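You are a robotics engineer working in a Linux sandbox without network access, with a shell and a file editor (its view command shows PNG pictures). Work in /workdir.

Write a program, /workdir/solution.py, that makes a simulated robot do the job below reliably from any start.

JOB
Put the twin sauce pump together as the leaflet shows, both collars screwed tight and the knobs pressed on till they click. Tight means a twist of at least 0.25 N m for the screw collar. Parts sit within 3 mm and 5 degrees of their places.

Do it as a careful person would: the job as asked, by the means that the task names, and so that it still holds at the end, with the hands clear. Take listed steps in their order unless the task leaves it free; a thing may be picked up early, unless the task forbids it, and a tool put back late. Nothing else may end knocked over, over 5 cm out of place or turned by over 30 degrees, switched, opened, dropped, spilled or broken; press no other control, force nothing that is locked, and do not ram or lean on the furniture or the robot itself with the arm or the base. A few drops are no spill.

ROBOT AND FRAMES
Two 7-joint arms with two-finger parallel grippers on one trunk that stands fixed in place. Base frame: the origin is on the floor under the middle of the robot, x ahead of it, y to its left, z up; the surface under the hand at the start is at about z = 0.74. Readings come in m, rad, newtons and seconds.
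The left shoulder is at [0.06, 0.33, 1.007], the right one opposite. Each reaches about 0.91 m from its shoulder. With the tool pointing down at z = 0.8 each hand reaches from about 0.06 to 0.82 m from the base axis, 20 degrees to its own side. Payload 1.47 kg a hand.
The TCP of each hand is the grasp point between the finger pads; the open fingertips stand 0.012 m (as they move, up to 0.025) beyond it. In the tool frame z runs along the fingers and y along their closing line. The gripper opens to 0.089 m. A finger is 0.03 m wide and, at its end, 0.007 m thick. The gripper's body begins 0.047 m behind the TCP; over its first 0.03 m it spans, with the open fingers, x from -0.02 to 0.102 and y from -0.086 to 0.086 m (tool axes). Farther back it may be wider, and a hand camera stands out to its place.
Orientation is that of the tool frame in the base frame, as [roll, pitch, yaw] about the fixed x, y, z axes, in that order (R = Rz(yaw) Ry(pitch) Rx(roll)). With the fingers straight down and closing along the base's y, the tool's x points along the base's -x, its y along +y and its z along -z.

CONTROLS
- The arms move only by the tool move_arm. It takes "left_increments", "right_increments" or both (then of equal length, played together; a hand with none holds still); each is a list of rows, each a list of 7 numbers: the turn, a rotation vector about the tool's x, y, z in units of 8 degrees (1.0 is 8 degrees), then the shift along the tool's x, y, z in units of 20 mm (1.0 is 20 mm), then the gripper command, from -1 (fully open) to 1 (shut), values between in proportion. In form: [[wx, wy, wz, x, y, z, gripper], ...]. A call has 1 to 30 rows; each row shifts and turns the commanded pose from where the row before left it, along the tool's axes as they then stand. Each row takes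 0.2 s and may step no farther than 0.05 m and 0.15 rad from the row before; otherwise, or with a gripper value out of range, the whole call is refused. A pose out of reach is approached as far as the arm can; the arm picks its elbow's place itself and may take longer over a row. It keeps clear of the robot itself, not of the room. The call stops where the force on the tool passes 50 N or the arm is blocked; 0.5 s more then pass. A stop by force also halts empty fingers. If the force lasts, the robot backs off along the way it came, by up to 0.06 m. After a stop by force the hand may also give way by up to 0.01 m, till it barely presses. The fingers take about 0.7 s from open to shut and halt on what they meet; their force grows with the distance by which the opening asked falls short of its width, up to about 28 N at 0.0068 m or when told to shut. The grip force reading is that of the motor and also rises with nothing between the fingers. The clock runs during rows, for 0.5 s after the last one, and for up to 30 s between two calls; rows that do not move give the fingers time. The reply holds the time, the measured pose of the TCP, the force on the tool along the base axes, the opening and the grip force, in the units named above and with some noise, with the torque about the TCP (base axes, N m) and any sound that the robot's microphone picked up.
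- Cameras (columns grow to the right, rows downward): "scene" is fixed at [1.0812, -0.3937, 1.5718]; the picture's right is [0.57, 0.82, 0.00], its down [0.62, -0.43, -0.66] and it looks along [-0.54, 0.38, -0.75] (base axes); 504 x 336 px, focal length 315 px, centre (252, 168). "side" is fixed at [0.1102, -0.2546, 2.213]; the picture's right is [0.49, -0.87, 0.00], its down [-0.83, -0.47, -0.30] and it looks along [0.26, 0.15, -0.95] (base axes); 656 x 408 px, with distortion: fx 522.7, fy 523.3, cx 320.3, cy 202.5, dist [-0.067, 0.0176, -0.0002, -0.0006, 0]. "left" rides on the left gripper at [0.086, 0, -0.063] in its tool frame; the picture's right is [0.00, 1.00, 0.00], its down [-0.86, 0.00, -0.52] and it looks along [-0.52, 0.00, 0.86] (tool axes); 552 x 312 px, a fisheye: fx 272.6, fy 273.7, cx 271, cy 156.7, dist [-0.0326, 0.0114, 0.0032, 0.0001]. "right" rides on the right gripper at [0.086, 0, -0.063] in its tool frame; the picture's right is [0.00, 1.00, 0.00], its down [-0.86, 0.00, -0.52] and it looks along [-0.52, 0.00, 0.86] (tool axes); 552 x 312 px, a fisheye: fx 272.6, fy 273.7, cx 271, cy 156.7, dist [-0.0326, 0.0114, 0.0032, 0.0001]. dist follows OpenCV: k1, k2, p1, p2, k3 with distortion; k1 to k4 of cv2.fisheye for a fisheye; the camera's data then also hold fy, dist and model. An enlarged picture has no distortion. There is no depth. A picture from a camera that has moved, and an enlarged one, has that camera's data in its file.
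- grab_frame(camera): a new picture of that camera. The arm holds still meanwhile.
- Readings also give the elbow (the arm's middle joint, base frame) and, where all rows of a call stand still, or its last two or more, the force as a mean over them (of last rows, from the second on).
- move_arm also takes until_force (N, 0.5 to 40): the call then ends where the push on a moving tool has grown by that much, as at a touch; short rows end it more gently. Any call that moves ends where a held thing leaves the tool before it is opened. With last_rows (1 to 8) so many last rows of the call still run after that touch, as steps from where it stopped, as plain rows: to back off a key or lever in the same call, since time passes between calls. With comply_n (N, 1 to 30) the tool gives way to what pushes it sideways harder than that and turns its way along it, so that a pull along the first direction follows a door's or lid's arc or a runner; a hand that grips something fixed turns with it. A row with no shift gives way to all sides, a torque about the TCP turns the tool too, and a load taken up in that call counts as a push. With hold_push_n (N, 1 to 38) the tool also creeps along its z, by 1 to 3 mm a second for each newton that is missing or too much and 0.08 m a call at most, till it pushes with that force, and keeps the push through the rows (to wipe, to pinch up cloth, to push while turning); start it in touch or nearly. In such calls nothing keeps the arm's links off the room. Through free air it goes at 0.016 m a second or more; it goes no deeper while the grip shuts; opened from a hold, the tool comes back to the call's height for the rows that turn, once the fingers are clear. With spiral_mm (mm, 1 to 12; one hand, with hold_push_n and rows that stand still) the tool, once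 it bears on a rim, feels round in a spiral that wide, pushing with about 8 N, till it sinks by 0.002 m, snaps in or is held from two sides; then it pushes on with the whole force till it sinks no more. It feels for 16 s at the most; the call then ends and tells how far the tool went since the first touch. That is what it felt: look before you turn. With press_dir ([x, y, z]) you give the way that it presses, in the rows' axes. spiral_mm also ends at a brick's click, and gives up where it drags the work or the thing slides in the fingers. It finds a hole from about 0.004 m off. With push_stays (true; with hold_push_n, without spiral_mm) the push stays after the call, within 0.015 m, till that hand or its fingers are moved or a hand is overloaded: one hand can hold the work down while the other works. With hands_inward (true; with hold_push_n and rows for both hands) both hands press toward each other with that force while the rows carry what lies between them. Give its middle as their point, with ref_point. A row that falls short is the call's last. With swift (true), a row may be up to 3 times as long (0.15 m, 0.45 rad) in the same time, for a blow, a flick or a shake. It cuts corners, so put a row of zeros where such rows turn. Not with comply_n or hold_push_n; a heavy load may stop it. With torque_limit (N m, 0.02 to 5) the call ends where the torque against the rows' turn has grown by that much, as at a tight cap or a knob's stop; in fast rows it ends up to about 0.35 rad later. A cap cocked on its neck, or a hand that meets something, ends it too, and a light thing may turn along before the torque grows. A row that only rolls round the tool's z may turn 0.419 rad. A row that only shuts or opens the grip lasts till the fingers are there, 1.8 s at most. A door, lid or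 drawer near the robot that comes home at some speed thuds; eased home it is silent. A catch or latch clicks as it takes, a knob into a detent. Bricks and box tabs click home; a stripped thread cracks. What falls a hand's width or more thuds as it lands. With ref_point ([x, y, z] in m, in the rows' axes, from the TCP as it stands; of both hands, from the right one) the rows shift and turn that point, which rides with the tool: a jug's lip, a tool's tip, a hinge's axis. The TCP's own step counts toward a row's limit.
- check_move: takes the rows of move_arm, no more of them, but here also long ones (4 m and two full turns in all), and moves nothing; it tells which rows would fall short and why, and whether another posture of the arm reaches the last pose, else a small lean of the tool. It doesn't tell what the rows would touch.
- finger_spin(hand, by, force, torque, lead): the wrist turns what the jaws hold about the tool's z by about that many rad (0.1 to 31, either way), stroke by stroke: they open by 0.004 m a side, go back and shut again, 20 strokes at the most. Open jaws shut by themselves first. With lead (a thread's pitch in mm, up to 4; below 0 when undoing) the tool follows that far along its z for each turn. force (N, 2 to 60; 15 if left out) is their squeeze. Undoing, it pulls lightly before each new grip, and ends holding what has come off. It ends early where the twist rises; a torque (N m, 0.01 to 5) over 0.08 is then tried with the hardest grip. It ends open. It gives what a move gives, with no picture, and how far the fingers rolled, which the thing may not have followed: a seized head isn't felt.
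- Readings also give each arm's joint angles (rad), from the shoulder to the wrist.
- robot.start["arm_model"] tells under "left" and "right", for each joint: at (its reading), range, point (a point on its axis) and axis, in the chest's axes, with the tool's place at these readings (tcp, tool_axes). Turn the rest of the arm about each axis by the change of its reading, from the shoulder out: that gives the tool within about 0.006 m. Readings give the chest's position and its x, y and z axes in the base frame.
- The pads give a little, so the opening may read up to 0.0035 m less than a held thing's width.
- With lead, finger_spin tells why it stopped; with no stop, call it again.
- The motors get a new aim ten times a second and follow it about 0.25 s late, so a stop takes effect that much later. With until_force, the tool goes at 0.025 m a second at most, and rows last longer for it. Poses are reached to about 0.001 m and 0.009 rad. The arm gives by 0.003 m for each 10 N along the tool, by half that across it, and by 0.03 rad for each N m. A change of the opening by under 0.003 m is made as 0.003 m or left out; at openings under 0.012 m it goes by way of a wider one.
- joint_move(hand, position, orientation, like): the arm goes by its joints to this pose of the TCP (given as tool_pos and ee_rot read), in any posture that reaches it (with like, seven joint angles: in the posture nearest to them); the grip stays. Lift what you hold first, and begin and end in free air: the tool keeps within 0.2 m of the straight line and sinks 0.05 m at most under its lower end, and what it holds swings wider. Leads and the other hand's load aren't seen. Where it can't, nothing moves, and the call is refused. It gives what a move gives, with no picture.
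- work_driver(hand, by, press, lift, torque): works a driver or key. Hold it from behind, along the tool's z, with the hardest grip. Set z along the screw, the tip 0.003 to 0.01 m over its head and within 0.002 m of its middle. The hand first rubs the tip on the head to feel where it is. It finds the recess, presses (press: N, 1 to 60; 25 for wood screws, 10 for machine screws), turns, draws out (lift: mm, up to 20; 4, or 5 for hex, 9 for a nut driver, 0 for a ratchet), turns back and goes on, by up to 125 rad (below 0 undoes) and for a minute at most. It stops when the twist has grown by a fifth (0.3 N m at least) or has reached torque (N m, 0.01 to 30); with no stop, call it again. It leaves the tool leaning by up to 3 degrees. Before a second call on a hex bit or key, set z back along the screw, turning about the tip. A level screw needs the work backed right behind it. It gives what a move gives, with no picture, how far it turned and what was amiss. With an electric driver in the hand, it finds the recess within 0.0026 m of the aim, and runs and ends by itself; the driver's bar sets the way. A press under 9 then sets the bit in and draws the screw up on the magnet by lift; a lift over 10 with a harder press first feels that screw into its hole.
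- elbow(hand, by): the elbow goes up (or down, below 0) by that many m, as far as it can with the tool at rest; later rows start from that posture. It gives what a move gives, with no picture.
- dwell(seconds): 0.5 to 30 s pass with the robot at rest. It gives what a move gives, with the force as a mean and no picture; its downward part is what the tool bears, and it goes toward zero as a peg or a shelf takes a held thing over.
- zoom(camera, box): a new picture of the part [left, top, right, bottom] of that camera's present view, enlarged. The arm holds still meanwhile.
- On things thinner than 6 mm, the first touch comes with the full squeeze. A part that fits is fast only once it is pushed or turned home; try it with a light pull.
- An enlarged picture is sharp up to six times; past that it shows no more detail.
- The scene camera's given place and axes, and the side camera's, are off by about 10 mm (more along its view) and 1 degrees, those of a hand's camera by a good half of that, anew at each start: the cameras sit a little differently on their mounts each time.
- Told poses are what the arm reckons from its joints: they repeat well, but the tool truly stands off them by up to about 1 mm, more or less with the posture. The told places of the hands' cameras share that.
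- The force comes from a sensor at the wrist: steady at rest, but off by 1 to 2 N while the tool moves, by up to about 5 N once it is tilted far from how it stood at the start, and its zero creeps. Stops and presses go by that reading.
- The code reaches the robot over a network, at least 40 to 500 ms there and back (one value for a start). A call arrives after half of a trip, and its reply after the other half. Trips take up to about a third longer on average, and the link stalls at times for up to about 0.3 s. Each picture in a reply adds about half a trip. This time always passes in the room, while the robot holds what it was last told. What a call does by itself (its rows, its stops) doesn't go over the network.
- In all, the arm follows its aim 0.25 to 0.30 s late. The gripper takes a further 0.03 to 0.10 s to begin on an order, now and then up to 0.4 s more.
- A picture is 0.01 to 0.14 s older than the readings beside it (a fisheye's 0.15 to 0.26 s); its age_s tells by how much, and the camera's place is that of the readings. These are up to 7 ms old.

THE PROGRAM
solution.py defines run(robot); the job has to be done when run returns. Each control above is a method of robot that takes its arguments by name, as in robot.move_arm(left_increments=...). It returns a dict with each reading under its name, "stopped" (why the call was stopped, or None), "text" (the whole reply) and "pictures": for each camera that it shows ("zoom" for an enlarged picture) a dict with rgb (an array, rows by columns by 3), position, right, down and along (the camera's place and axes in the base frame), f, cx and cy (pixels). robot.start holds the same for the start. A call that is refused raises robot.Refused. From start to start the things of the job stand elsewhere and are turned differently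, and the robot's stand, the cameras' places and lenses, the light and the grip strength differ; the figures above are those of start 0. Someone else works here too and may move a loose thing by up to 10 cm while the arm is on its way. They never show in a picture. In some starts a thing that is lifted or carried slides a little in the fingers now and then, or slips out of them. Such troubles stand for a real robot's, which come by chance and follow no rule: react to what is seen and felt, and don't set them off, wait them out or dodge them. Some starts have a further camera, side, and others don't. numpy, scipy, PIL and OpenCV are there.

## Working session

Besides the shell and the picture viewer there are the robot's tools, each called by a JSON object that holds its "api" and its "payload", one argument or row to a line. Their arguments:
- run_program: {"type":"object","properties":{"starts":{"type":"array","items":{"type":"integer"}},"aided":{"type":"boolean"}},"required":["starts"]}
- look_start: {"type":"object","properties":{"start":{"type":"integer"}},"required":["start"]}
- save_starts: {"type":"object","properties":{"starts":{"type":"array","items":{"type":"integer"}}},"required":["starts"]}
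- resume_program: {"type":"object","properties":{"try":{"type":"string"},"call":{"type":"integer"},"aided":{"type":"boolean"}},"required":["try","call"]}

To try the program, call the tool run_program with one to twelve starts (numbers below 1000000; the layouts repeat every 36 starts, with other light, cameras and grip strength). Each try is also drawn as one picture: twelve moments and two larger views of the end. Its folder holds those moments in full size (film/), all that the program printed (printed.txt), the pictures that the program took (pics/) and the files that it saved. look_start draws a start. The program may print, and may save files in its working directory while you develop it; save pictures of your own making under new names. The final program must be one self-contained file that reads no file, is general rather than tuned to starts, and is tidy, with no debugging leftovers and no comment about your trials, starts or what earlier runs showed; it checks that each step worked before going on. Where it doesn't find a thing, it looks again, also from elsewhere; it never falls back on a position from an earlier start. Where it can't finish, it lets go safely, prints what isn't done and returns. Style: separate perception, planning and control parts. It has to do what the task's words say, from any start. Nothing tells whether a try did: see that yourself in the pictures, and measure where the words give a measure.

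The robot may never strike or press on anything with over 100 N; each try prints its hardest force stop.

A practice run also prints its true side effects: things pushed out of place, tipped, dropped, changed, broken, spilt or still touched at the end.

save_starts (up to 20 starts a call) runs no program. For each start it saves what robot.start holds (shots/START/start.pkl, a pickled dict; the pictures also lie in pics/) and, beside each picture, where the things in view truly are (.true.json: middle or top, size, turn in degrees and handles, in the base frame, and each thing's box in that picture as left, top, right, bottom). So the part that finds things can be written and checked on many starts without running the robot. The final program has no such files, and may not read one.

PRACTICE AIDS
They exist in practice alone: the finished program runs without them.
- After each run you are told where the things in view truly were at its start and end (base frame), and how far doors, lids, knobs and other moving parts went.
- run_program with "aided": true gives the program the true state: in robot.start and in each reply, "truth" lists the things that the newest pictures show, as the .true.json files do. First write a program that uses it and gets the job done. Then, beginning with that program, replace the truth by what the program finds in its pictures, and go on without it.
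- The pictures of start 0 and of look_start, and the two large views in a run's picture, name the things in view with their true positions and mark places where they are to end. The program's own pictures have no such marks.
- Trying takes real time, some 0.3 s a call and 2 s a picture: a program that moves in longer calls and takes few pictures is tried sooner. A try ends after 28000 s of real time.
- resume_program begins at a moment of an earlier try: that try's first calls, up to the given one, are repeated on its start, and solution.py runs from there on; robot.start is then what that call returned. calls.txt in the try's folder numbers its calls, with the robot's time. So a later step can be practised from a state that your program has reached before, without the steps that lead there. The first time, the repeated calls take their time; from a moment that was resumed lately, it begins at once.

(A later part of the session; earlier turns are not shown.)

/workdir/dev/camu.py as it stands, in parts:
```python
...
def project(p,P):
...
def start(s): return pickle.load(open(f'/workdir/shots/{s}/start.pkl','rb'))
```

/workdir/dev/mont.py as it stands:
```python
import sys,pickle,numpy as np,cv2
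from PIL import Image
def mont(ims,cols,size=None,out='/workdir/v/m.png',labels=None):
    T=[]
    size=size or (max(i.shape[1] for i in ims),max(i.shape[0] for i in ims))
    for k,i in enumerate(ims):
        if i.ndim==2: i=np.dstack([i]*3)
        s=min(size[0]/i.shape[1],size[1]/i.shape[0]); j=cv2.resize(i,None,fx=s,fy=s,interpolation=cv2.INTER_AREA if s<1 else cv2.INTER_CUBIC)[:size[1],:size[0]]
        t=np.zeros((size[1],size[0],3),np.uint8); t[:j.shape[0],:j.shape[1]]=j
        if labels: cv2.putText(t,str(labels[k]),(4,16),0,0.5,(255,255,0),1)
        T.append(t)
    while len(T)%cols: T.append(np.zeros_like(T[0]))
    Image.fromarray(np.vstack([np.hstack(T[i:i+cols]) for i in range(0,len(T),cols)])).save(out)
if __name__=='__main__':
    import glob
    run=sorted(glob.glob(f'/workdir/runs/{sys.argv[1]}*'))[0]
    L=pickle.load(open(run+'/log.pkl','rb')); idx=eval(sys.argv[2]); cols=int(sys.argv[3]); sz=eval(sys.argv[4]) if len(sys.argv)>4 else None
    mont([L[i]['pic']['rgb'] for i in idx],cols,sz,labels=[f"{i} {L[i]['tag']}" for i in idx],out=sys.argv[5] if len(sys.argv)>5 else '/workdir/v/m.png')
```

View /workdir/v/m.png

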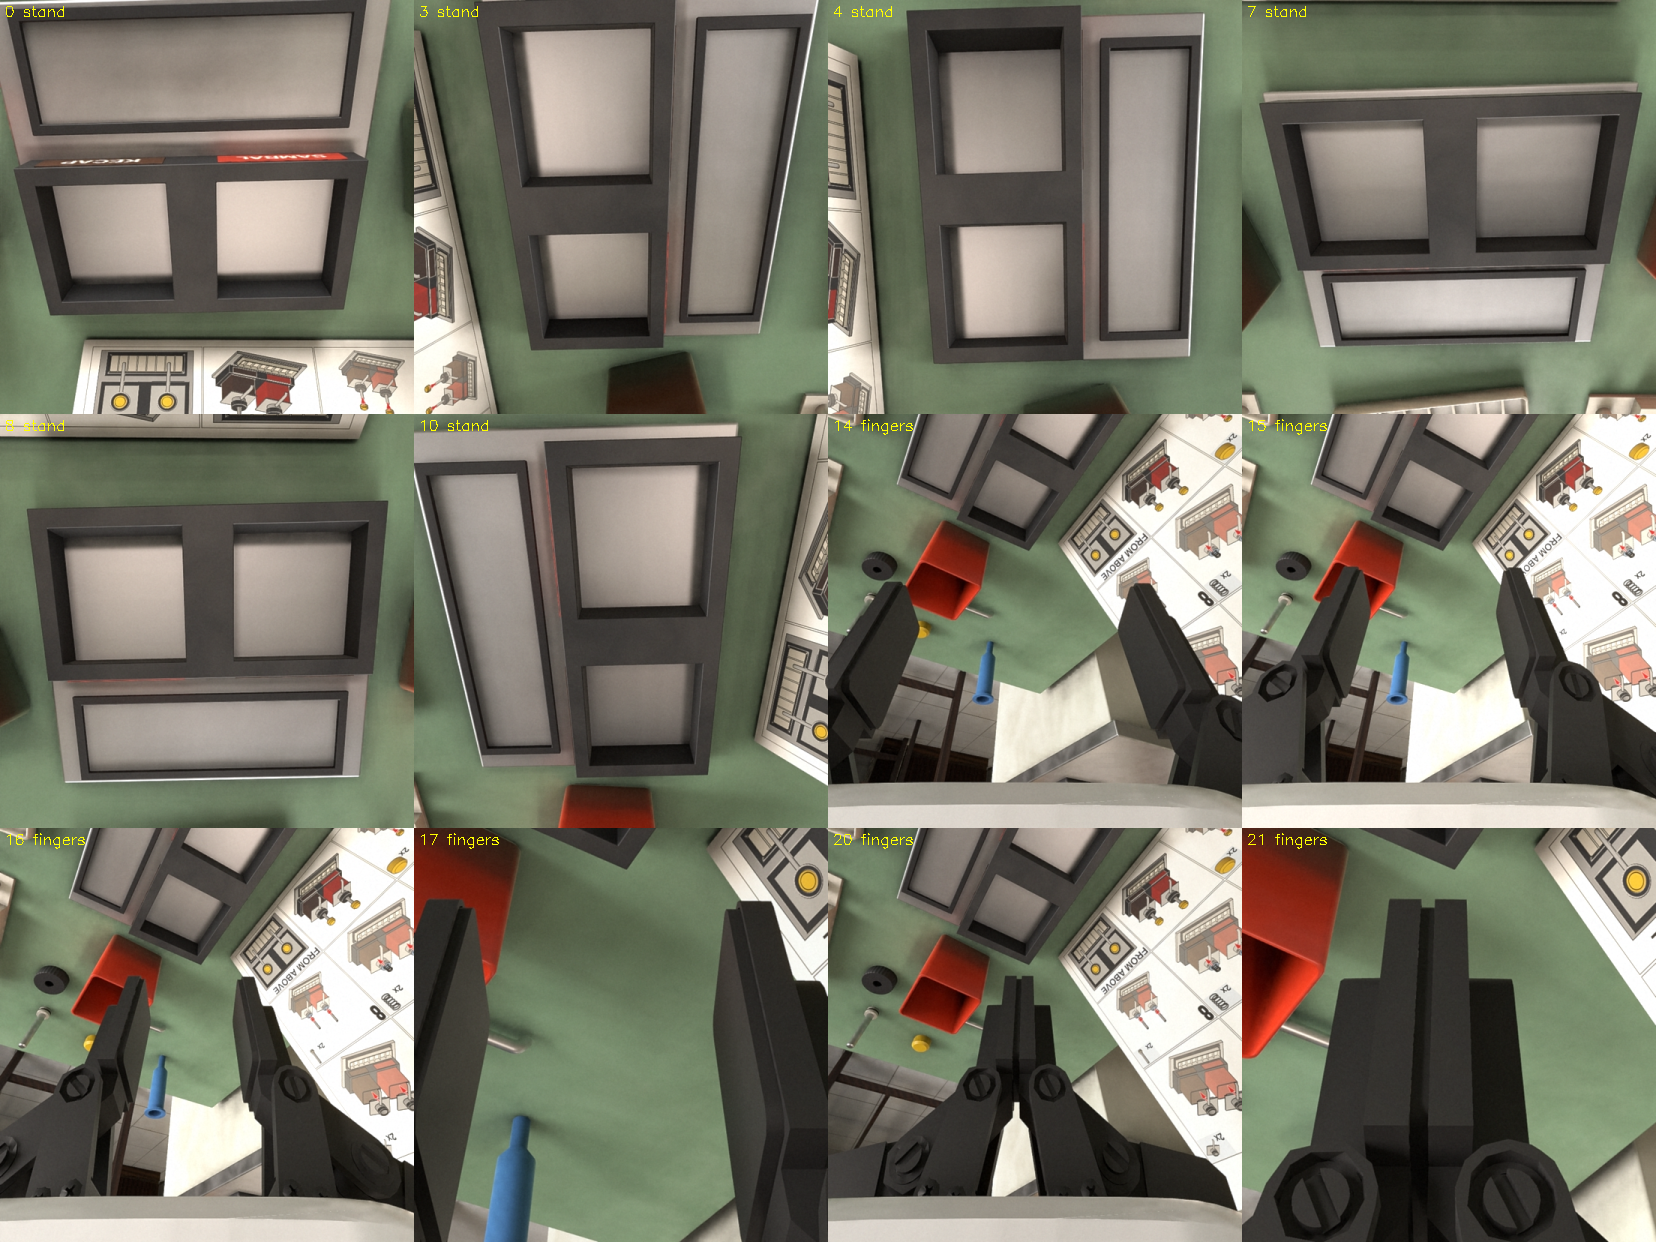

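```bash
cd /workdir/dev; cat > grid.py <<'E'
import pickle,numpy as np,cv2
from camu import *; from mont import mont
def gridview(p,c,yaw,z,half,n=550,step=0.01,gain=1.3):
    a=np.radians(yaw);u=np.array([np.cos(a),np.sin(a),0]);v=np.array([-u[1],u[0],0])
    t=np.linspace(-half,half,n); U,V=np.meshgrid(t,-t)
    P=np.array([c[0],c[1],z])+U[...,None]*u+V[...,None]*v
    uv=project(p,P).astype(np.float32)-0.5
    im=cv2.remap(p['rgb'],uv[...,0],uv[...,1],cv2.INTER_CUBIC); im=(255*(im/255.)**(1/gain)).astype(np.uint8); o=im.copy()
    for k in range(-int(half/step),int(half/step)+1):
        q=int(round((k*step+half)/(2*half)*(n-1))); col=(255,0,0) if k==0 else (0,255,255) if k%5==0 else (0,90,255)
        cv2.line(o,(q,0),(q,n),col,1);cv2.line(o,(0,q),(n,q),col,1)
    return cv2.addWeighted(im,.7,o,.3,0)
E
python3 - <<'E'
from grid import *
L=pickle.load(open('../runs/005_start0/log.pkl','rb'))
g=lambda i,*a,**k:gridview(L[i]['pic'],*a,**k)
mont([g(4,[.576,-.006],-88,.784,.14),g(4,[.576,-.006],-88,.748,.14),g(24,[.377,.013],-82,.758,.11),g(38+4,[.652,.384],-174,.745,.11),g(40,[.558,.19],-74,.835,.055),g(30,[.385,.28],-90,.77,.12)],3)
E
python3 mont.py 005 "[26,27,28,29,34,39,41,44,45,47,48,50]" 4 "(414,414)" ../v/m2.png
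```

```text
(no output)
```

View /workdir/v/m.png

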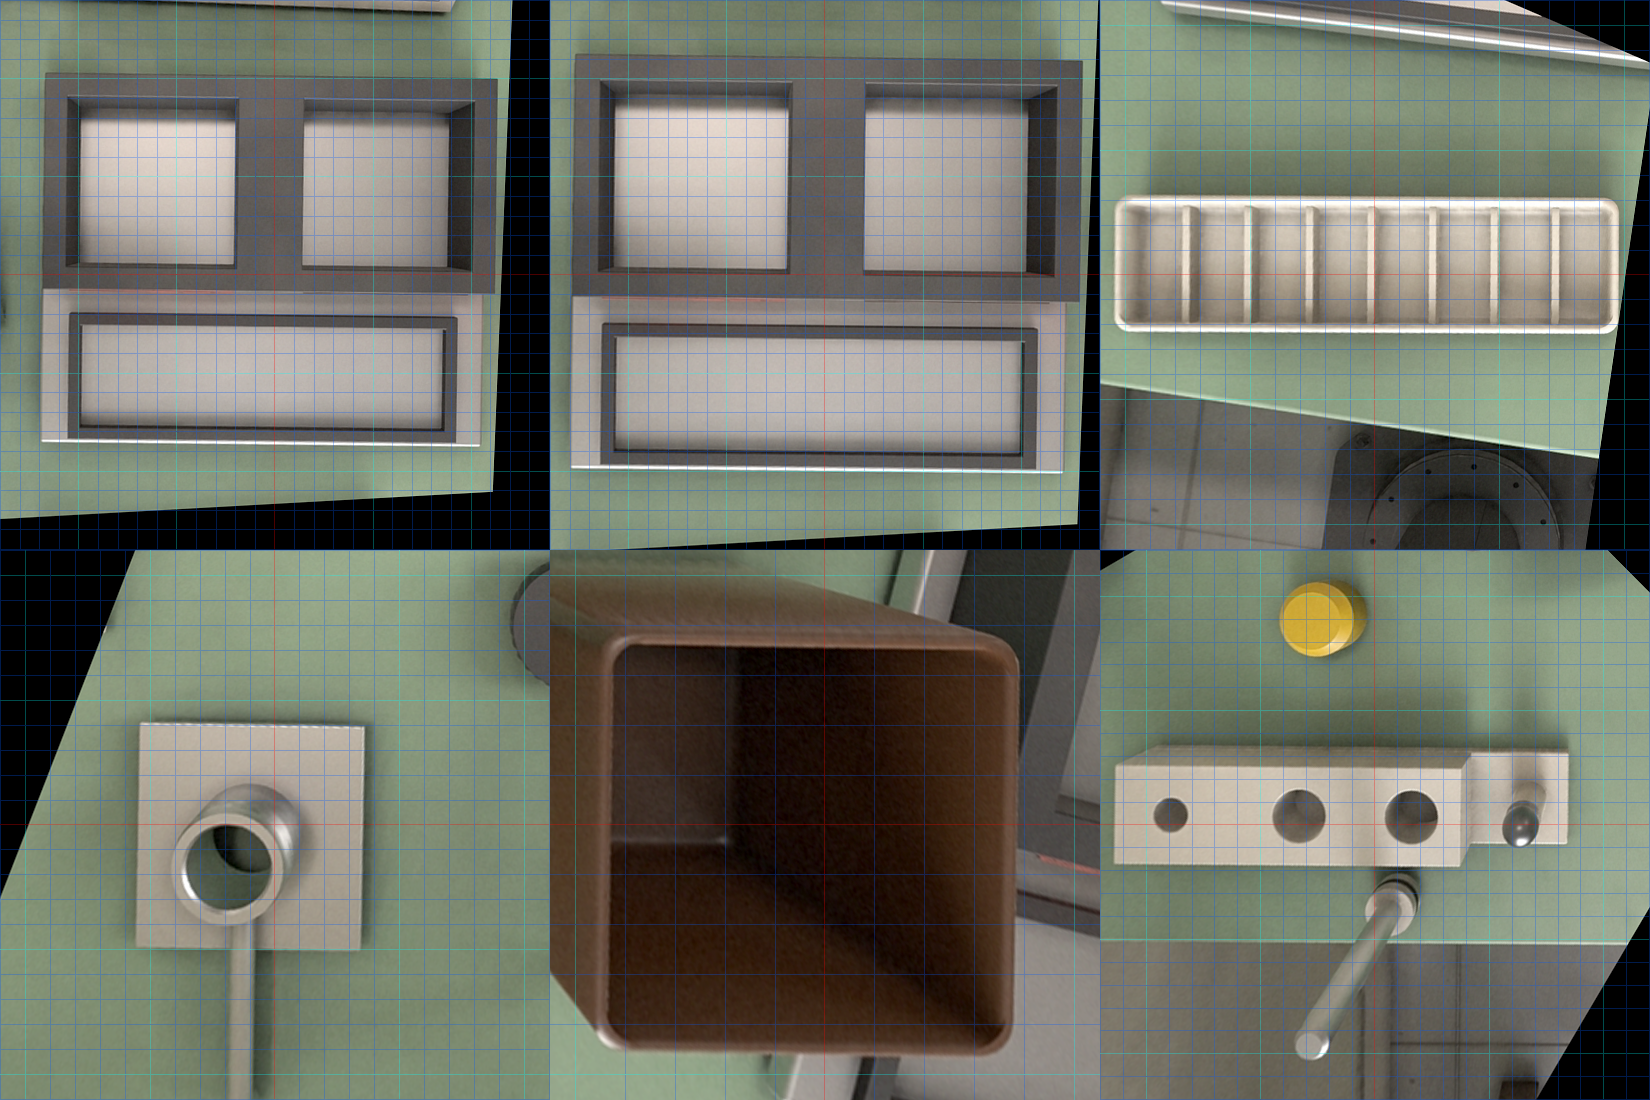

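View /workdir/v/m2.png

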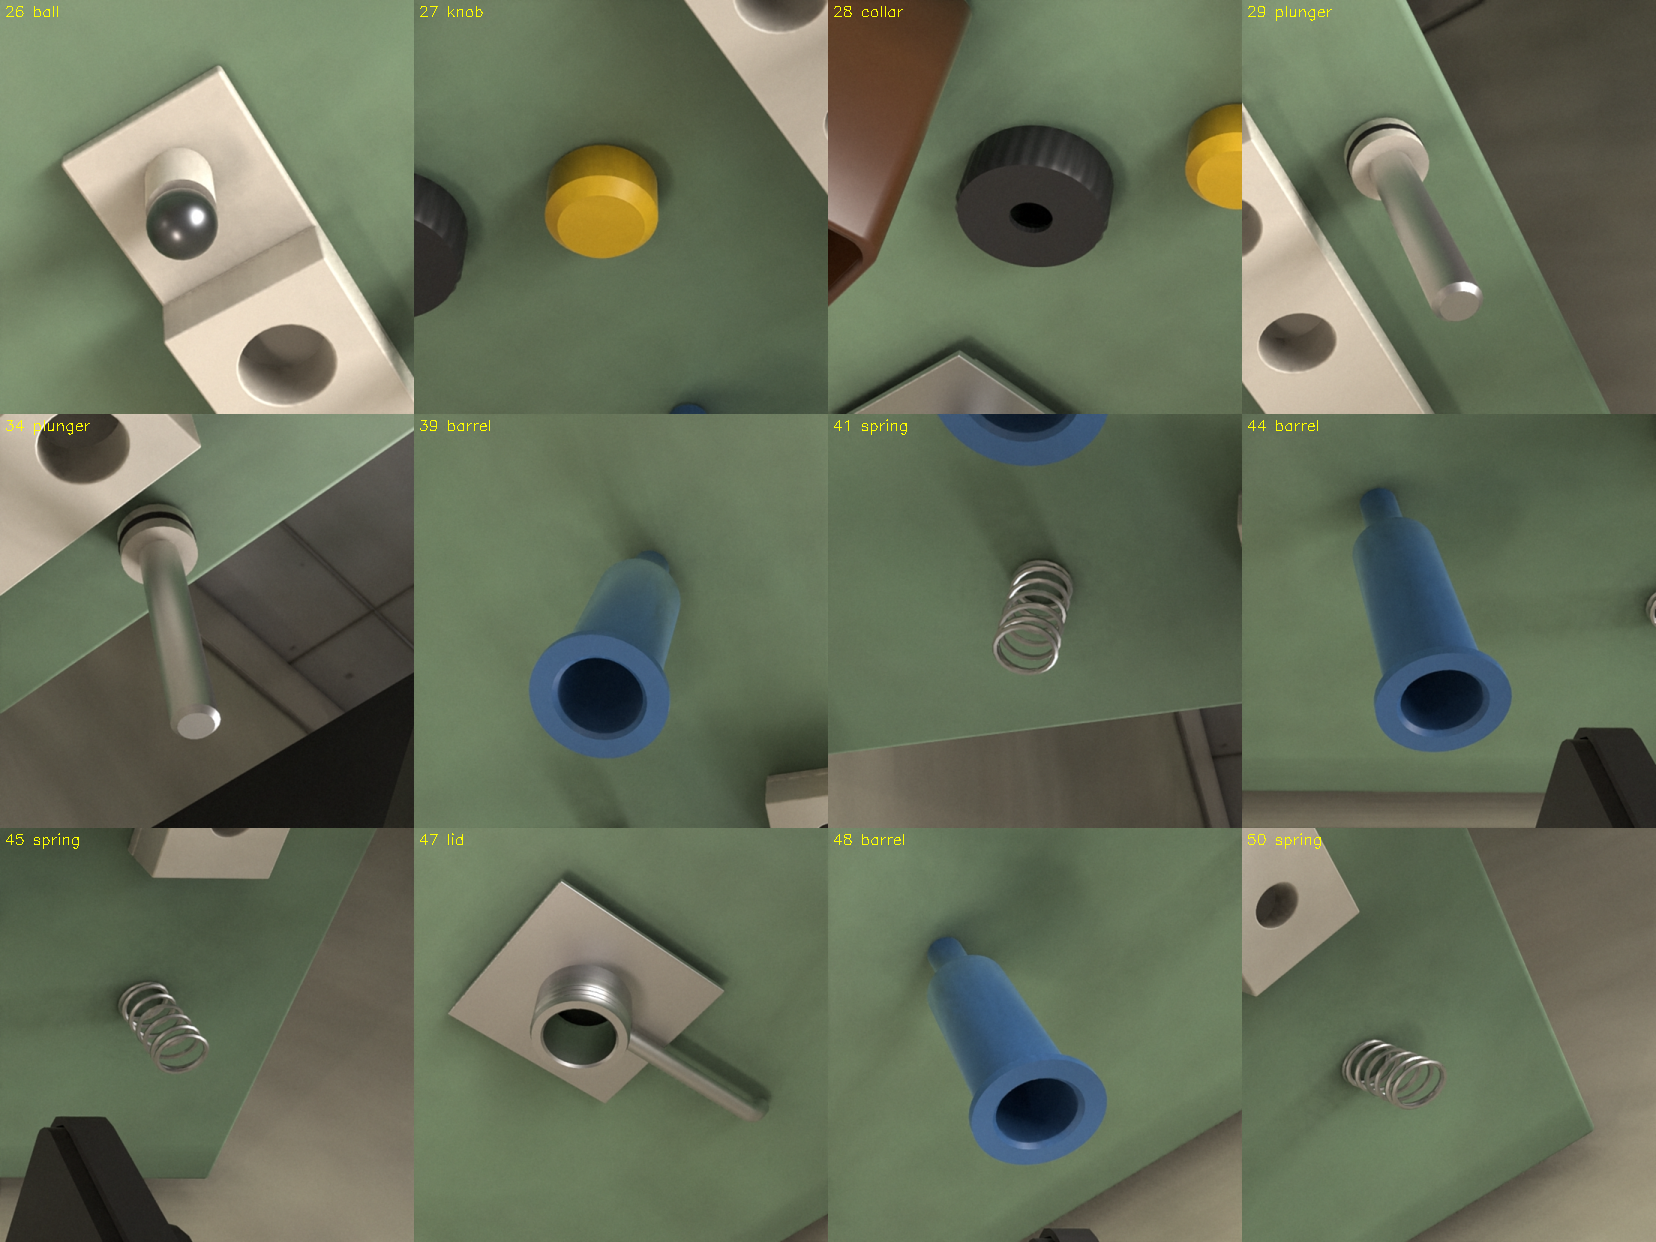

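```bash
cd /workdir/dev; cat > dimfit.py <<'E'
import pickle,numpy as np,cv2
from scipy.spatial.transform import Rotation as Rot
from scipy.optimize import least_squares
from mont import mont
CAM=['c0','c1','c2','c3','c4','c5','fs']
def cam(p,d):
    A=np.array([p['right'],p['down'],p['along']]); U,_,Wt=np.linalg.svd(A); A=U@Wt
    return p['position']+A.T@np.array([d['c0'],d['c1'],d['c2']]), Rot.from_rotvec([d['c3'],d['c4'],d['c5']]).as_matrix().T@A
def proj(p,d,P):
    c,A=cam(p,d); q=(P-c)@A.T; f=p['f']*(1+d['fs'])
    return np.c_[p['cx']-.5+d.get('ox',0)+f*q[:,0]/q[:,2],p['cy']-.5+d.get('oy',0)+f*q[:,1]/q[:,2]]
def seg(a,b,n=20,side=None):
    a,b=np.array(a,float),np.array(b,float); t=np.linspace(.08,.92,n)[:,None]
    return a+t*(b-a),np.tile((b-a)/np.linalg.norm(b-a),(n,1)),np.tile(np.zeros(3) if side is None else side,(n,1))
def rect(cx,cy,hx,hy,z,s=0,n=20):
    C=[(cx-hx,cy-hy,z),(cx+hx,cy-hy,z),(cx+hx,cy+hy,z),(cx-hx,cy+hy,z)]; N=np.array([(0,-1,0),(1,0,0),(0,1,0),(-1,0,0)])*s
    return [seg(C[i],C[(i+1)%4],n,N[i]) for i in range(4)]
def circ(r,z,s=0,n=48,cx=0,cy=0):
    a=np.arange(n)*2*np.pi/n; e=np.c_[np.cos(a),np.sin(a),0*a]
    return [(e*r+[cx,cy,z],np.c_[-e[:,1],e[:,0],0*a],e*s)]
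def world(E,d):
    R=Rot.from_rotvec([0,0,d['yaw']]).as_matrix(); P,T,N=[np.vstack([e[k] for e in E]) for k in range(3)]
    return P@R.T+[d['x'],d['y'],d['z']],T@R.T,N@R.T
def search(img,uv,nrm,w):
    t=np.arange(-w-1,w+1.01,.5); tg=np.c_[-nrm[:,1],nrm[:,0]]; pr=0
    for o in(-2,-1,0,1,2):
        S=(uv[:,None]+t[None,:,None]*nrm[:,None]+o*tg[:,None]).astype(np.float32)
        pr=pr+cv2.remap(img,S[...,0],S[...,1],cv2.INTER_CUBIC,borderMode=cv2.BORDER_REPLICATE)/5
    g=np.linalg.norm(pr[:,2:]-pr[:,:-2],axis=2); t=t[1:-1]
    pk=(g[:,1:-1]>=g[:,2:])&(g[:,1:-1]>=g[:,:-2]); sc=pk*g[:,1:-1]*np.exp(-.5*(t[1:-1]/(.7*w))**2)
    k=sc.argmax(1)+1; i=np.arange(len(k)); a,b,c=g[i,k-1],g[i,k],g[i,k+1]
    off=t[k]+.5*np.clip(.5*(a-c)/np.minimum(a-2*b+c,-1e-9),-1,1)
    return off,b*(sc.max(1)>0)
def fit(model,d,free,pics,sched=(10,6,4,3,2,2),show=None,g0=6):
    d=dict(d); imgs=[cv2.GaussianBlur(p['rgb'].astype(np.float32),(0,0),.7) for p in pics]
    for w in sched:
        obs=[]
        for p,img in zip(pics,imgs):
            c,_=cam(p,d); P,T,N=world(model(d,c),d); uv=proj(p,d,P); tg=proj(p,d,P+1e-4*T)-uv; tg/=np.linalg.norm(tg,axis=1)[:,None]; n=np.c_[-tg[:,1],tg[:,0]]
            ok=(uv>3).all(1)&(uv<548).all(1)&(((c-P)*N).sum(1)<=0)
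            off,g=search(img,uv,n,w); obs.append((uv+off[:,None]*n,n,ok*np.clip(g/g0-.3,0,1)))
        def res(x):
            e=dict(d,**dict(zip(free,x)))
            return np.concatenate([(((proj(p,e,world(model(e,cam(p,e)[0]),e)[0])-t)*n).sum(1)*wt)[wt>0] for p,(t,n,wt) in zip(pics,obs)])
        r=least_squares(res,[d[k] for k in free],loss='cauchy',f_scale=w/5,x_scale=1e-3,diff_step=None,max_nfev=15); d.update(zip(free,r.x))
    print({k:round(d[k]*1000,2) for k in free},'med px',round(np.median(abs(r.fun)),2),len(r.fun))
    if show:
        ims=[]
        for p,(t,n,wt) in zip(pics,obs):
            im=cv2.resize(p['rgb'],None,fx=2,fy=2,interpolation=cv2.INTER_CUBIC)
            for u,k in zip(proj(p,d,world(model(d,cam(p,d)[0]),d)[0]),wt):
                if k>0: cv2.circle(im,(int(u[0]*32+8),int(u[1]*32+8)),24,(255,0,255),-1,cv2.LINE_AA,4)
            ims.append(im)
        mont(ims[:show],min(show,3),(552,552))
    return d
def mm(**k): return {a:b/1000 for a,b in k.items()}
E
cat > d1.py <<'E'
from dimfit import *
L=pickle.load(open('../runs/005_start0/log.pkl','rb'))
pics=[l['pic'] for l in L if l['tag']=='stand']
def stand(d,c):
    return rect(0,d['fv'],d['fx'],d['fy'],d['fz'],1)+rect(-d['bu'],d['bv'],d['bx'],d['by'],d['fz'],-1)+rect(d['bu'],d['bv'],d['bx'],d['by'],d['fz'],-1)+rect(0,d['tv'],d['tx'],d['ty'],d['tz'],1)+rect(0,d['tv'],d['ix'],d['iy'],d['tz'],-1)+rect(0,0,d['px'],d['py'],d['pz'],1)
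d=dict({k:0 for k in CAM},x=.576,y=-.006,z=.74,yaw=np.radians(-88),**mm(fv=44,fx=115,fy=55,fz=44,bu=60,bv=44,bx=43.5,by=43.5,tv=-60,tx=109,ty=35,tz=10,ix=103,iy=29,px=125,py=102.5,pz=4))
d=fit(stand,d,CAM[:2]+CAM[3:6]+['x','y','yaw','z'],pics,(16,12,8,6))
dims='fv fx fy bu bv bx by tv tx ty tz ix iy pz'.split()
d=fit(stand,d,CAM[:6]+['x','y','yaw','z']+dims,pics,(8,6,4,3,2))
d=fit(stand,d,CAM+['x','y','yaw','z','px','py']+dims,pics,(2,2),show=6)
d['fs']=0
d=fit(stand,d,CAM[:6]+['x','y','yaw','z','px','py']+dims,pics,(2,2))
pickle.dump(d,open('d1.pkl','wb'))
for p in pics: fit(stand,d,['x','y','z','yaw'],[p],(2,2))
E
time python3 d1.py
```

```text
{'c0': np.float64(2.61), 'c1': np.float64(-0.87), 'c3': np.float64(7.7), 'c4': np.float64(10.72), 'c5': np.float64(-20.63), 'x': np.float64(574.57), 'y': np.float64(-6.81), 'yaw': np.float64(-1526.86), 'z': np.float64(741.18)} med px 0.83 3448
{'c0': np.float64(2.67), 'c1': np.float64(-1.45), 'c2': np.float64(-2.46), 'c3': np.float64(4.44), 'c4': np.float64(8.55), 'c5': np.float64(-12.75), 'x': np.float64(575.96), 'y': np.float64(-6.72), 'yaw': np.float64(-1533.87), 'z': np.float64(739.87), 'fv': np.float64(42.85), 'fx': np.float64(116.34), 'fy': np.float64(55.36), 'bu': np.float64(60.61), 'bv': np.float64(42.89), 'bx': np.float64(43.64), 'by': np.float64(44.07), 'tv': np.float64(-60.78), 'tx': np.float64(109.37), 'ty': np.float64(31.41), 'tz': np.float64(16.43), 'ix': np.float64(102.13), 'iy': np.float64(32.04), 'pz': np.float64(11.81)} med px 0.19 3312
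{'c0': np.float64(2.64), 'c1': np.float64(-0.58), 'c2': np.float64(-5.32), 'c3': np.float64(4.49), 'c4': np.float64(8.82), 'c5': np.float64(-13.12), 'fs': np.float64(-0.81), 'x': np.float64(575.47), 'y': np.float64(-6.81), 'yaw': np.float64(-1533.44), 'z': np.float64(740.09), 'px': np.float64(126.21), 'py': np.float64(103.11), 'fv': np.float64(43.53), 'fx': np.float64(117.5), 'fy': np.float64(55.91), 'bu': np.float64(61.21), 'bv': np.float64(43.57), 'bx': np.float64(44.06), 'by': np.float64(44.51), 'tv': np.float64(-61.13), 'tx': np.float64(110.47), 'ty': np.float64(31.72), 'tz': np.float64(16.16), 'ix': np.float64(103.14), 'iy': np.float64(32.35), 'pz': np.float64(11.79)} med px 0.18 3309
{'c0': np.float64(2.63), 'c1': np.float64(-0.47), 'c2': np.float64(-6.04), 'c3': np.float64(4.39), 'c4': np.float64(8.9), 'c5': np.float64(-13.24), 'x': np.float64(575.43), 'y': np.float64(-6.82), 'yaw': np.float64(-1533.3), 'z': np.float64(740.11), 'px': np.float64(126.4), 'py': np.float64(103.27), 'fv': np.float64(43.6), 'fx': np.float64(117.69), 'fy': np.float64(56.01), 'bu': np.float64(61.32), 'bv': np.float64(43.65), 'bx': np.float64(44.14), 'by': np.float64(44.58), 'tv': np.float64(-61.21), 'tx': np.float64(110.64), 'ty': np.float64(31.77), 'tz': np.float64(16.13), 'ix': np.float64(103.31), 'iy': np.float64(32.38), 'pz': np.float64(11.75)} med px 0.18 3308
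{'x': np.float64(575.35), 'y': np.float64(-6.85), 'z': np.float64(740.01), 'yaw': np.float64(-1533.32)} med px 0.06 246
{'x': np.float64(575.51), 'y': np.float64(-6.81), 'z': np.float64(739.88), 'yaw': np.float64(-1532.63)} med px 0.11 240
{'x': np.float64(575.49), 'y': np.float64(-6.9), 'z': np.float64(740.34), 'yaw': np.float64(-1533.47)} med px 0.14 227
{'x': np.float64(575.23), 'y': np.float64(-6.84), 'z': np.float64(740.08), 'yaw': np.float64(-1533.02)} med px 0.11 202
{'x': np.float64(575.58), 'y': np.float64(-6.79), 'z': np.float64(740.45), 'yaw': np.float64(-1532.56)} med px 0.13 234
{'x': np.float64(575.63), 'y': np.float64(-6.84), 'z': np.float64(740.7), 'yaw': np.float64(-1533.41)} med px 0.2 215
{'x': np.float64(575.33), 'y': np.float64(-6.69), 'z': np.float64(740.03), 'yaw': np.float64(-1533.75)} med px 0.09 237
{'x': np.float64(575.45), 'y': np.float64(-6.91), 'z': np.float64(740.09), 'yaw': np.float64(-1533.55)} med px 0.1 261
{'x': np.float64(575.37), 'y': np.float64(-6.79), 'z': np.float64(740.22), 'yaw': np.float64(-1533.06)} med px 0.07 242
{'x': np.float64(575.47), 'y': np.float64(-6.82), 'z': np.float64(739.96), 'yaw': np.float64(-1533.12)} med px 0.09 286
{'x': np.float64(575.59), 'y': np.float64(-6.81), 'z': np.float64(739.96), 'yaw': np.float64(-1533.11)} med px 0.1 240
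{'x': np.float64(575.62), 'y': np.float64(-6.76), 'z': np.float64(740.41), 'yaw': np.float64(-1532.82)} med px 0.14 209
{'x': np.float64(575.26), 'y': np.float64(-6.88), 'z': np.float64(739.97), 'yaw': np.float64(-1533.77)} med px 0.09 231
{'x': np.float64(575.36), 'y': np.float64(-6.78), 'z': np.float64(740.29), 'yaw': np.float64(-1534.13)} med px 0.23 234
real	0m34.935s
user	0m44.719s
sys	0m0.374s
```

```bash
cd /workdir/dev; sed -i 's/print({k:round(d\[k\]\*1000,2) for k in free}/print(" ".join(f"{k}={d[k]*1000:.2f}" for k in free)/' dimfit.py; cat > d2.py <<'E'
from dimfit import *
L=pickle.load(open('../runs/005_start0/log.pkl','rb'))
pics=[l['pic'] for l in L if l['tag']=='stand']
exec(open('d1.py').read().split('\n')[3]+'\n'+open('d1.py').read().split('\n')[4])
d=pickle.load(open('d1.pkl','rb'))
d.update(mm(px=125,py=102.5,fx=116.3,fy=55.4,bu=60.6,bx=43.7,by=44,fv=43,bv=43,tv=-60.5,tx=109.4,ix=102.2,ty=36,iy=29,c2=-2.5))
dims='fv fx fy bu bv bx by tv tx ty tz ix iy pz py'.split()
d=fit(stand,d,CAM[:6]+['x','y','yaw','z']+dims,pics,(5,4,3,2,2))
pickle.dump(d,open('d2.pkl','wb'))
fit(stand,d,['x'],[pics[i] for i in(1,4,8)],(2,),show=3)
E
python3 d2.py
```

```text
c0=2.68 c1=-1.40 c2=-2.56 c3=4.50 c4=8.52 c5=-12.68 x=575.70 y=-6.73 yaw=-1534.06 z=739.88 fv=43.12 fx=116.38 fy=55.38 bu=60.63 bv=43.16 bx=43.65 by=44.08 tv=-58.38 tx=109.35 ty=35.41 tz=16.59 ix=102.20 iy=29.85 pz=12.07 py=102.12 med px 0.18 3309
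x=575.69 med px 0.18 702
```

View /workdir/v/m.png

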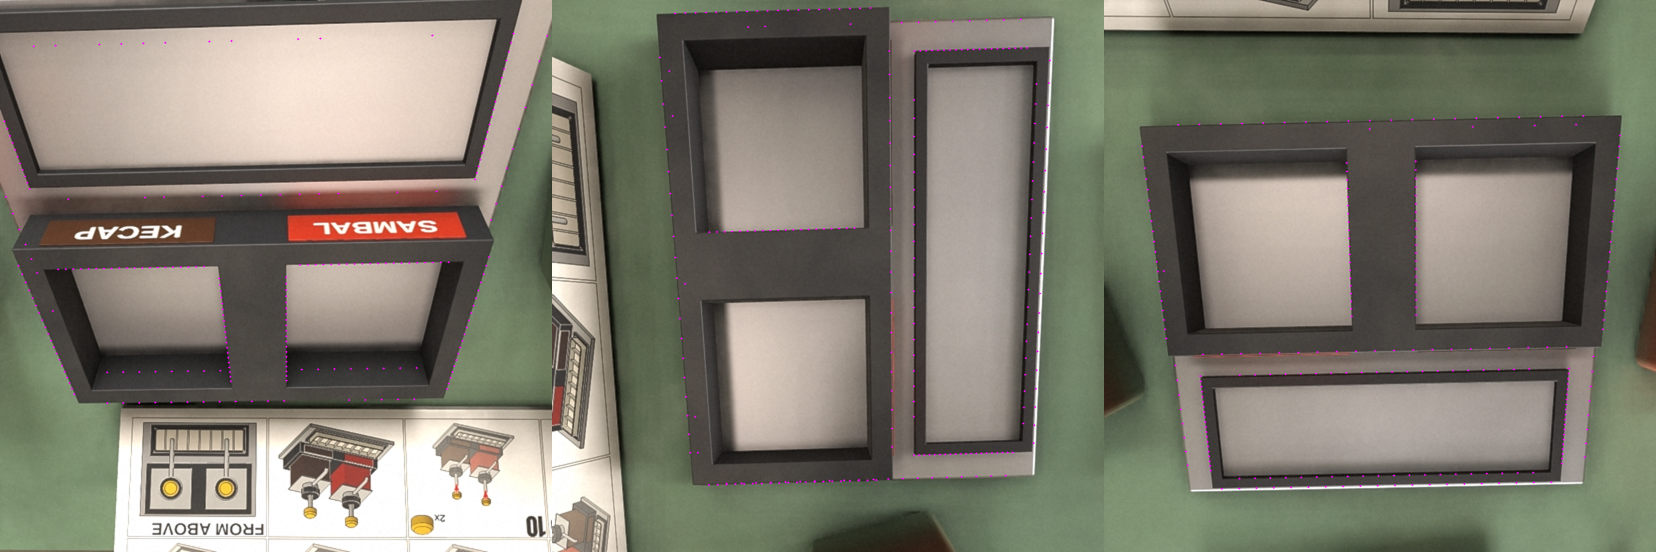

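```bash
cd /workdir/dev; cat > d3.py <<'E'
from dimfit import *
L=pickle.load(open('../runs/005_start0/log.pkl','rb'))
pics=[l['pic'] for l in L if l['tag']=='stand']
exec(open('d1.py').read().split('\n')[3]+'\n'+open('d1.py').read().split('\n')[4])
d=pickle.load(open('d2.pkl','rb'))
d.update(mm(px=124,py=102,fx=115,fy=55,bu=60,bx=43.5,by=43.5,fv=42.6,bv=42.6,tv=-63,tx=108.3,ix=101.5,ty=34.5,iy=28.5,c2=0.3))
dims='fv fx fy bv bx by tv tx ty tz ix iy pz py px'.split()
d=fit(stand,d,CAM[:6]+['x','y','yaw','z']+dims,pics,(6,4,3,2,2))
pickle.dump(d,open('d3.pkl','wb'))
C={k:d[k] for k in CAM}
g=lambda t:[l['pic'] for l in L if l['tag']==t]
def tray(d,c): return rect(0,0,d['a'],d['b'],d['h'],1)+[seg((k*d['s'],-.02,d['hr']),(k*d['s'],.02,d['hr']),4) for k in range(-3,4) if 0]
fit(tray,dict(C,x=.377,y=.013,z=.74,yaw=np.radians(-82),**mm(a=100,b=27,h=18,s=25,hr=15)),['x','y','yaw','a','b','h'],g('tray'),(6,4,2,2))
def lid(d,c): return rect(0,0,d['a'],d['a'],d['pz'],1)+circ(d['ro'],d['h'],1)+circ(d['ri'],d['h'],-1)
P=[L[i]['pic'] for i in(38,42,43,46,47)]
e=fit(lid,dict(C,x=.6486+.007,y=.384,z=.74,yaw=np.radians(-174),**mm(a=44,pz=7,ro=19,ri=15,h=33)),['x','y','yaw'],P,(10,6,4))
e=fit(lid,e,['x','y','yaw','a','pz','ro','ri','h'],P,(5,4,3,2,2))
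def rings(d,c): return sum([circ(d[f'r{i}'],d[f'h{i}'],s) for i,s in enumerate(d['S'])],[])
def ring(tag,x,y,spec,free):
    e=dict(C,x=x,y=y,z=.74,yaw=0,S=[s[2] for s in spec])
    for i,s in enumerate(spec): e[f'r{i}']=s[0]/1000; e[f'h{i}']=s[1]/1000
    print(tag); e=fit(rings,e,['x','y'],g(tag),(10,6,4)); return fit(rings,e,['x','y']+free.split(),g(tag),(5,4,3,2,2),show=3)
ring('barrel',.507,.419,[(18,108,1),(13,108,0),(11.5,106,-1)],'r0 r1 r2 h0 h1 h2')
ring('collar',.539,.287,[(25,17,1),(6,17,-1)],'r0 r1 h0 h1')
ring('knob',.471,.308,[(17,15,1),(13,19,0)],'r0 r1 h0 h1')
ring('plunger',.335,.274,[(4,75,0),(11,8,1)],'r0 r1 h0 h1')
def tub(d,c): return rect(0,0,d['a'],d['a'],d['h'],1)+rect(0,0,d['b'],d['b'],d['h'],-1)
fit(tub,dict(C,x=.558,y=.19,z=.74,yaw=np.radians(-74),**mm(a=42,b=39.5,h=95)),['x','y','yaw','a','b','h'],g('tub'),(6,4,3,2))
E
python3 d3.py
```

```text
c0=2.79 c1=-2.42 c2=0.69 c3=4.15 c4=7.69 c5=-11.39 x=575.94 y=-6.61 yaw=-1535.57 z=739.66 fv=42.65 fx=115.14 fy=54.79 bv=42.69 bx=43.20 by=43.62 tv=-63.74 tx=108.12 ty=34.93 tz=17.10 ix=101.15 iy=28.47 pz=12.43 py=101.03 px=123.66 med px 0.19 3307
x=376.60 y=13.46 yaw=-1422.12 a=99.99 b=27.05 h=17.76 med px 0.17 213
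x=655.45 y=385.54 yaw=-3039.36 med px 0.37 393
x=655.05 y=385.15 yaw=-3040.06 a=43.94 pz=7.80 ro=19.96 ri=16.32 h=32.54 med px 0.2 403
barrel
x=506.03 y=419.63 med px 0.72 269
x=506.09 y=419.40 r0=19.09 r1=12.95 r2=11.59 h0=107.99 h1=108.18 h2=106.56 med px 0.3 284
collar
x=537.70 y=286.38 med px 0.73 89
x=538.22 y=287.95 r0=24.18 r1=7.20 h0=16.22 h1=16.49 med px 0.15 99
knob
x=470.44 y=308.15 med px 0.36 146
x=470.23 y=308.89 r0=17.07 r1=13.03 h0=13.77 h1=17.79 med px 0.14 143
plunger
x=333.97 y=274.25 med px 1.77 197
x=334.45 y=273.82 r0=4.48 r1=11.00 h0=75.61 h1=12.63 med px 0.24 204
x=558.01 y=189.22 yaw=-1296.00 a=42.17 b=39.06 h=93.99 med px 0.19 159
```

```bash
cd /workdir/dev
cat > kin.py <<'E'
import numpy as np
from scipy.spatial.transform import Rotation as Rot
def chain(m,q,chest):
    R=np.eye(3); t=np.zeros(3); P=[];A=[]
    for i in range(7):
        a=np.array(m['axis'][i]); a/=np.linalg.norm(a); p=np.array(m['point'][i])
        P.append(R@p+t); A.append(R@a)
        Ri=Rot.from_rotvec(a*(q[i]-m['at'][i])).as_matrix(); t=t+R@(p-Ri@p); R=R@Ri
    return np.array(P)+chest,np.array(A),R@np.array(m['tcp'])+t+chest,R@np.array(m['tool_axes']).T
E
python3 - <<'E'
from camu import *; from kin import *; from mont import mont
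ims=[]
for s in (0,4,9,22,26,31):
    st=start(s); p=st['pictures']['side']; im=cv2.resize(p['rgb'],None,fx=2,fy=2)
    for h in('left','right'):
        m=st['arm_model'][h]; P,A,t,R=chain(m,m['at'],np.array(st['chest position']))
        f5=P[4]+A[4]*((P[3]-P[4])@A[4])
        S=np.array([P[0],P[2],P[3],f5,P[4],P[6],t]); uv=(project(p,S)*2).astype(int)
        cv2.polylines(im,[uv],False,(255,0,0),2)
        for c in (P[3],(f5+P[4])/2,P[4],f5):
            for k in(-.1,-.05,0,.05,.1): cv2.circle(im,tuple((project(p,c+k*A[3])*2).astype(int)),4,(0,0,255) if k>0 else (0,160,0),-1)
    if s==0:
        print(np.linalg.norm(P[3]-P[0]),np.linalg.norm(P[4]-P[3]),np.linalg.norm(f5-P[3]),R.T@(P[4]-t),R.T@(P[6]-t))
    ims.append(im)
mont(ims,2,(820,510))
E
```

```text
0.2976691283959423 0.3511957431404885 0.07748897404518766 [ 0.06540574 -0.03866031 -0.24676912] [ 1.4770000e-05 -1.9840000e-05 -1.4980008e-01]
```

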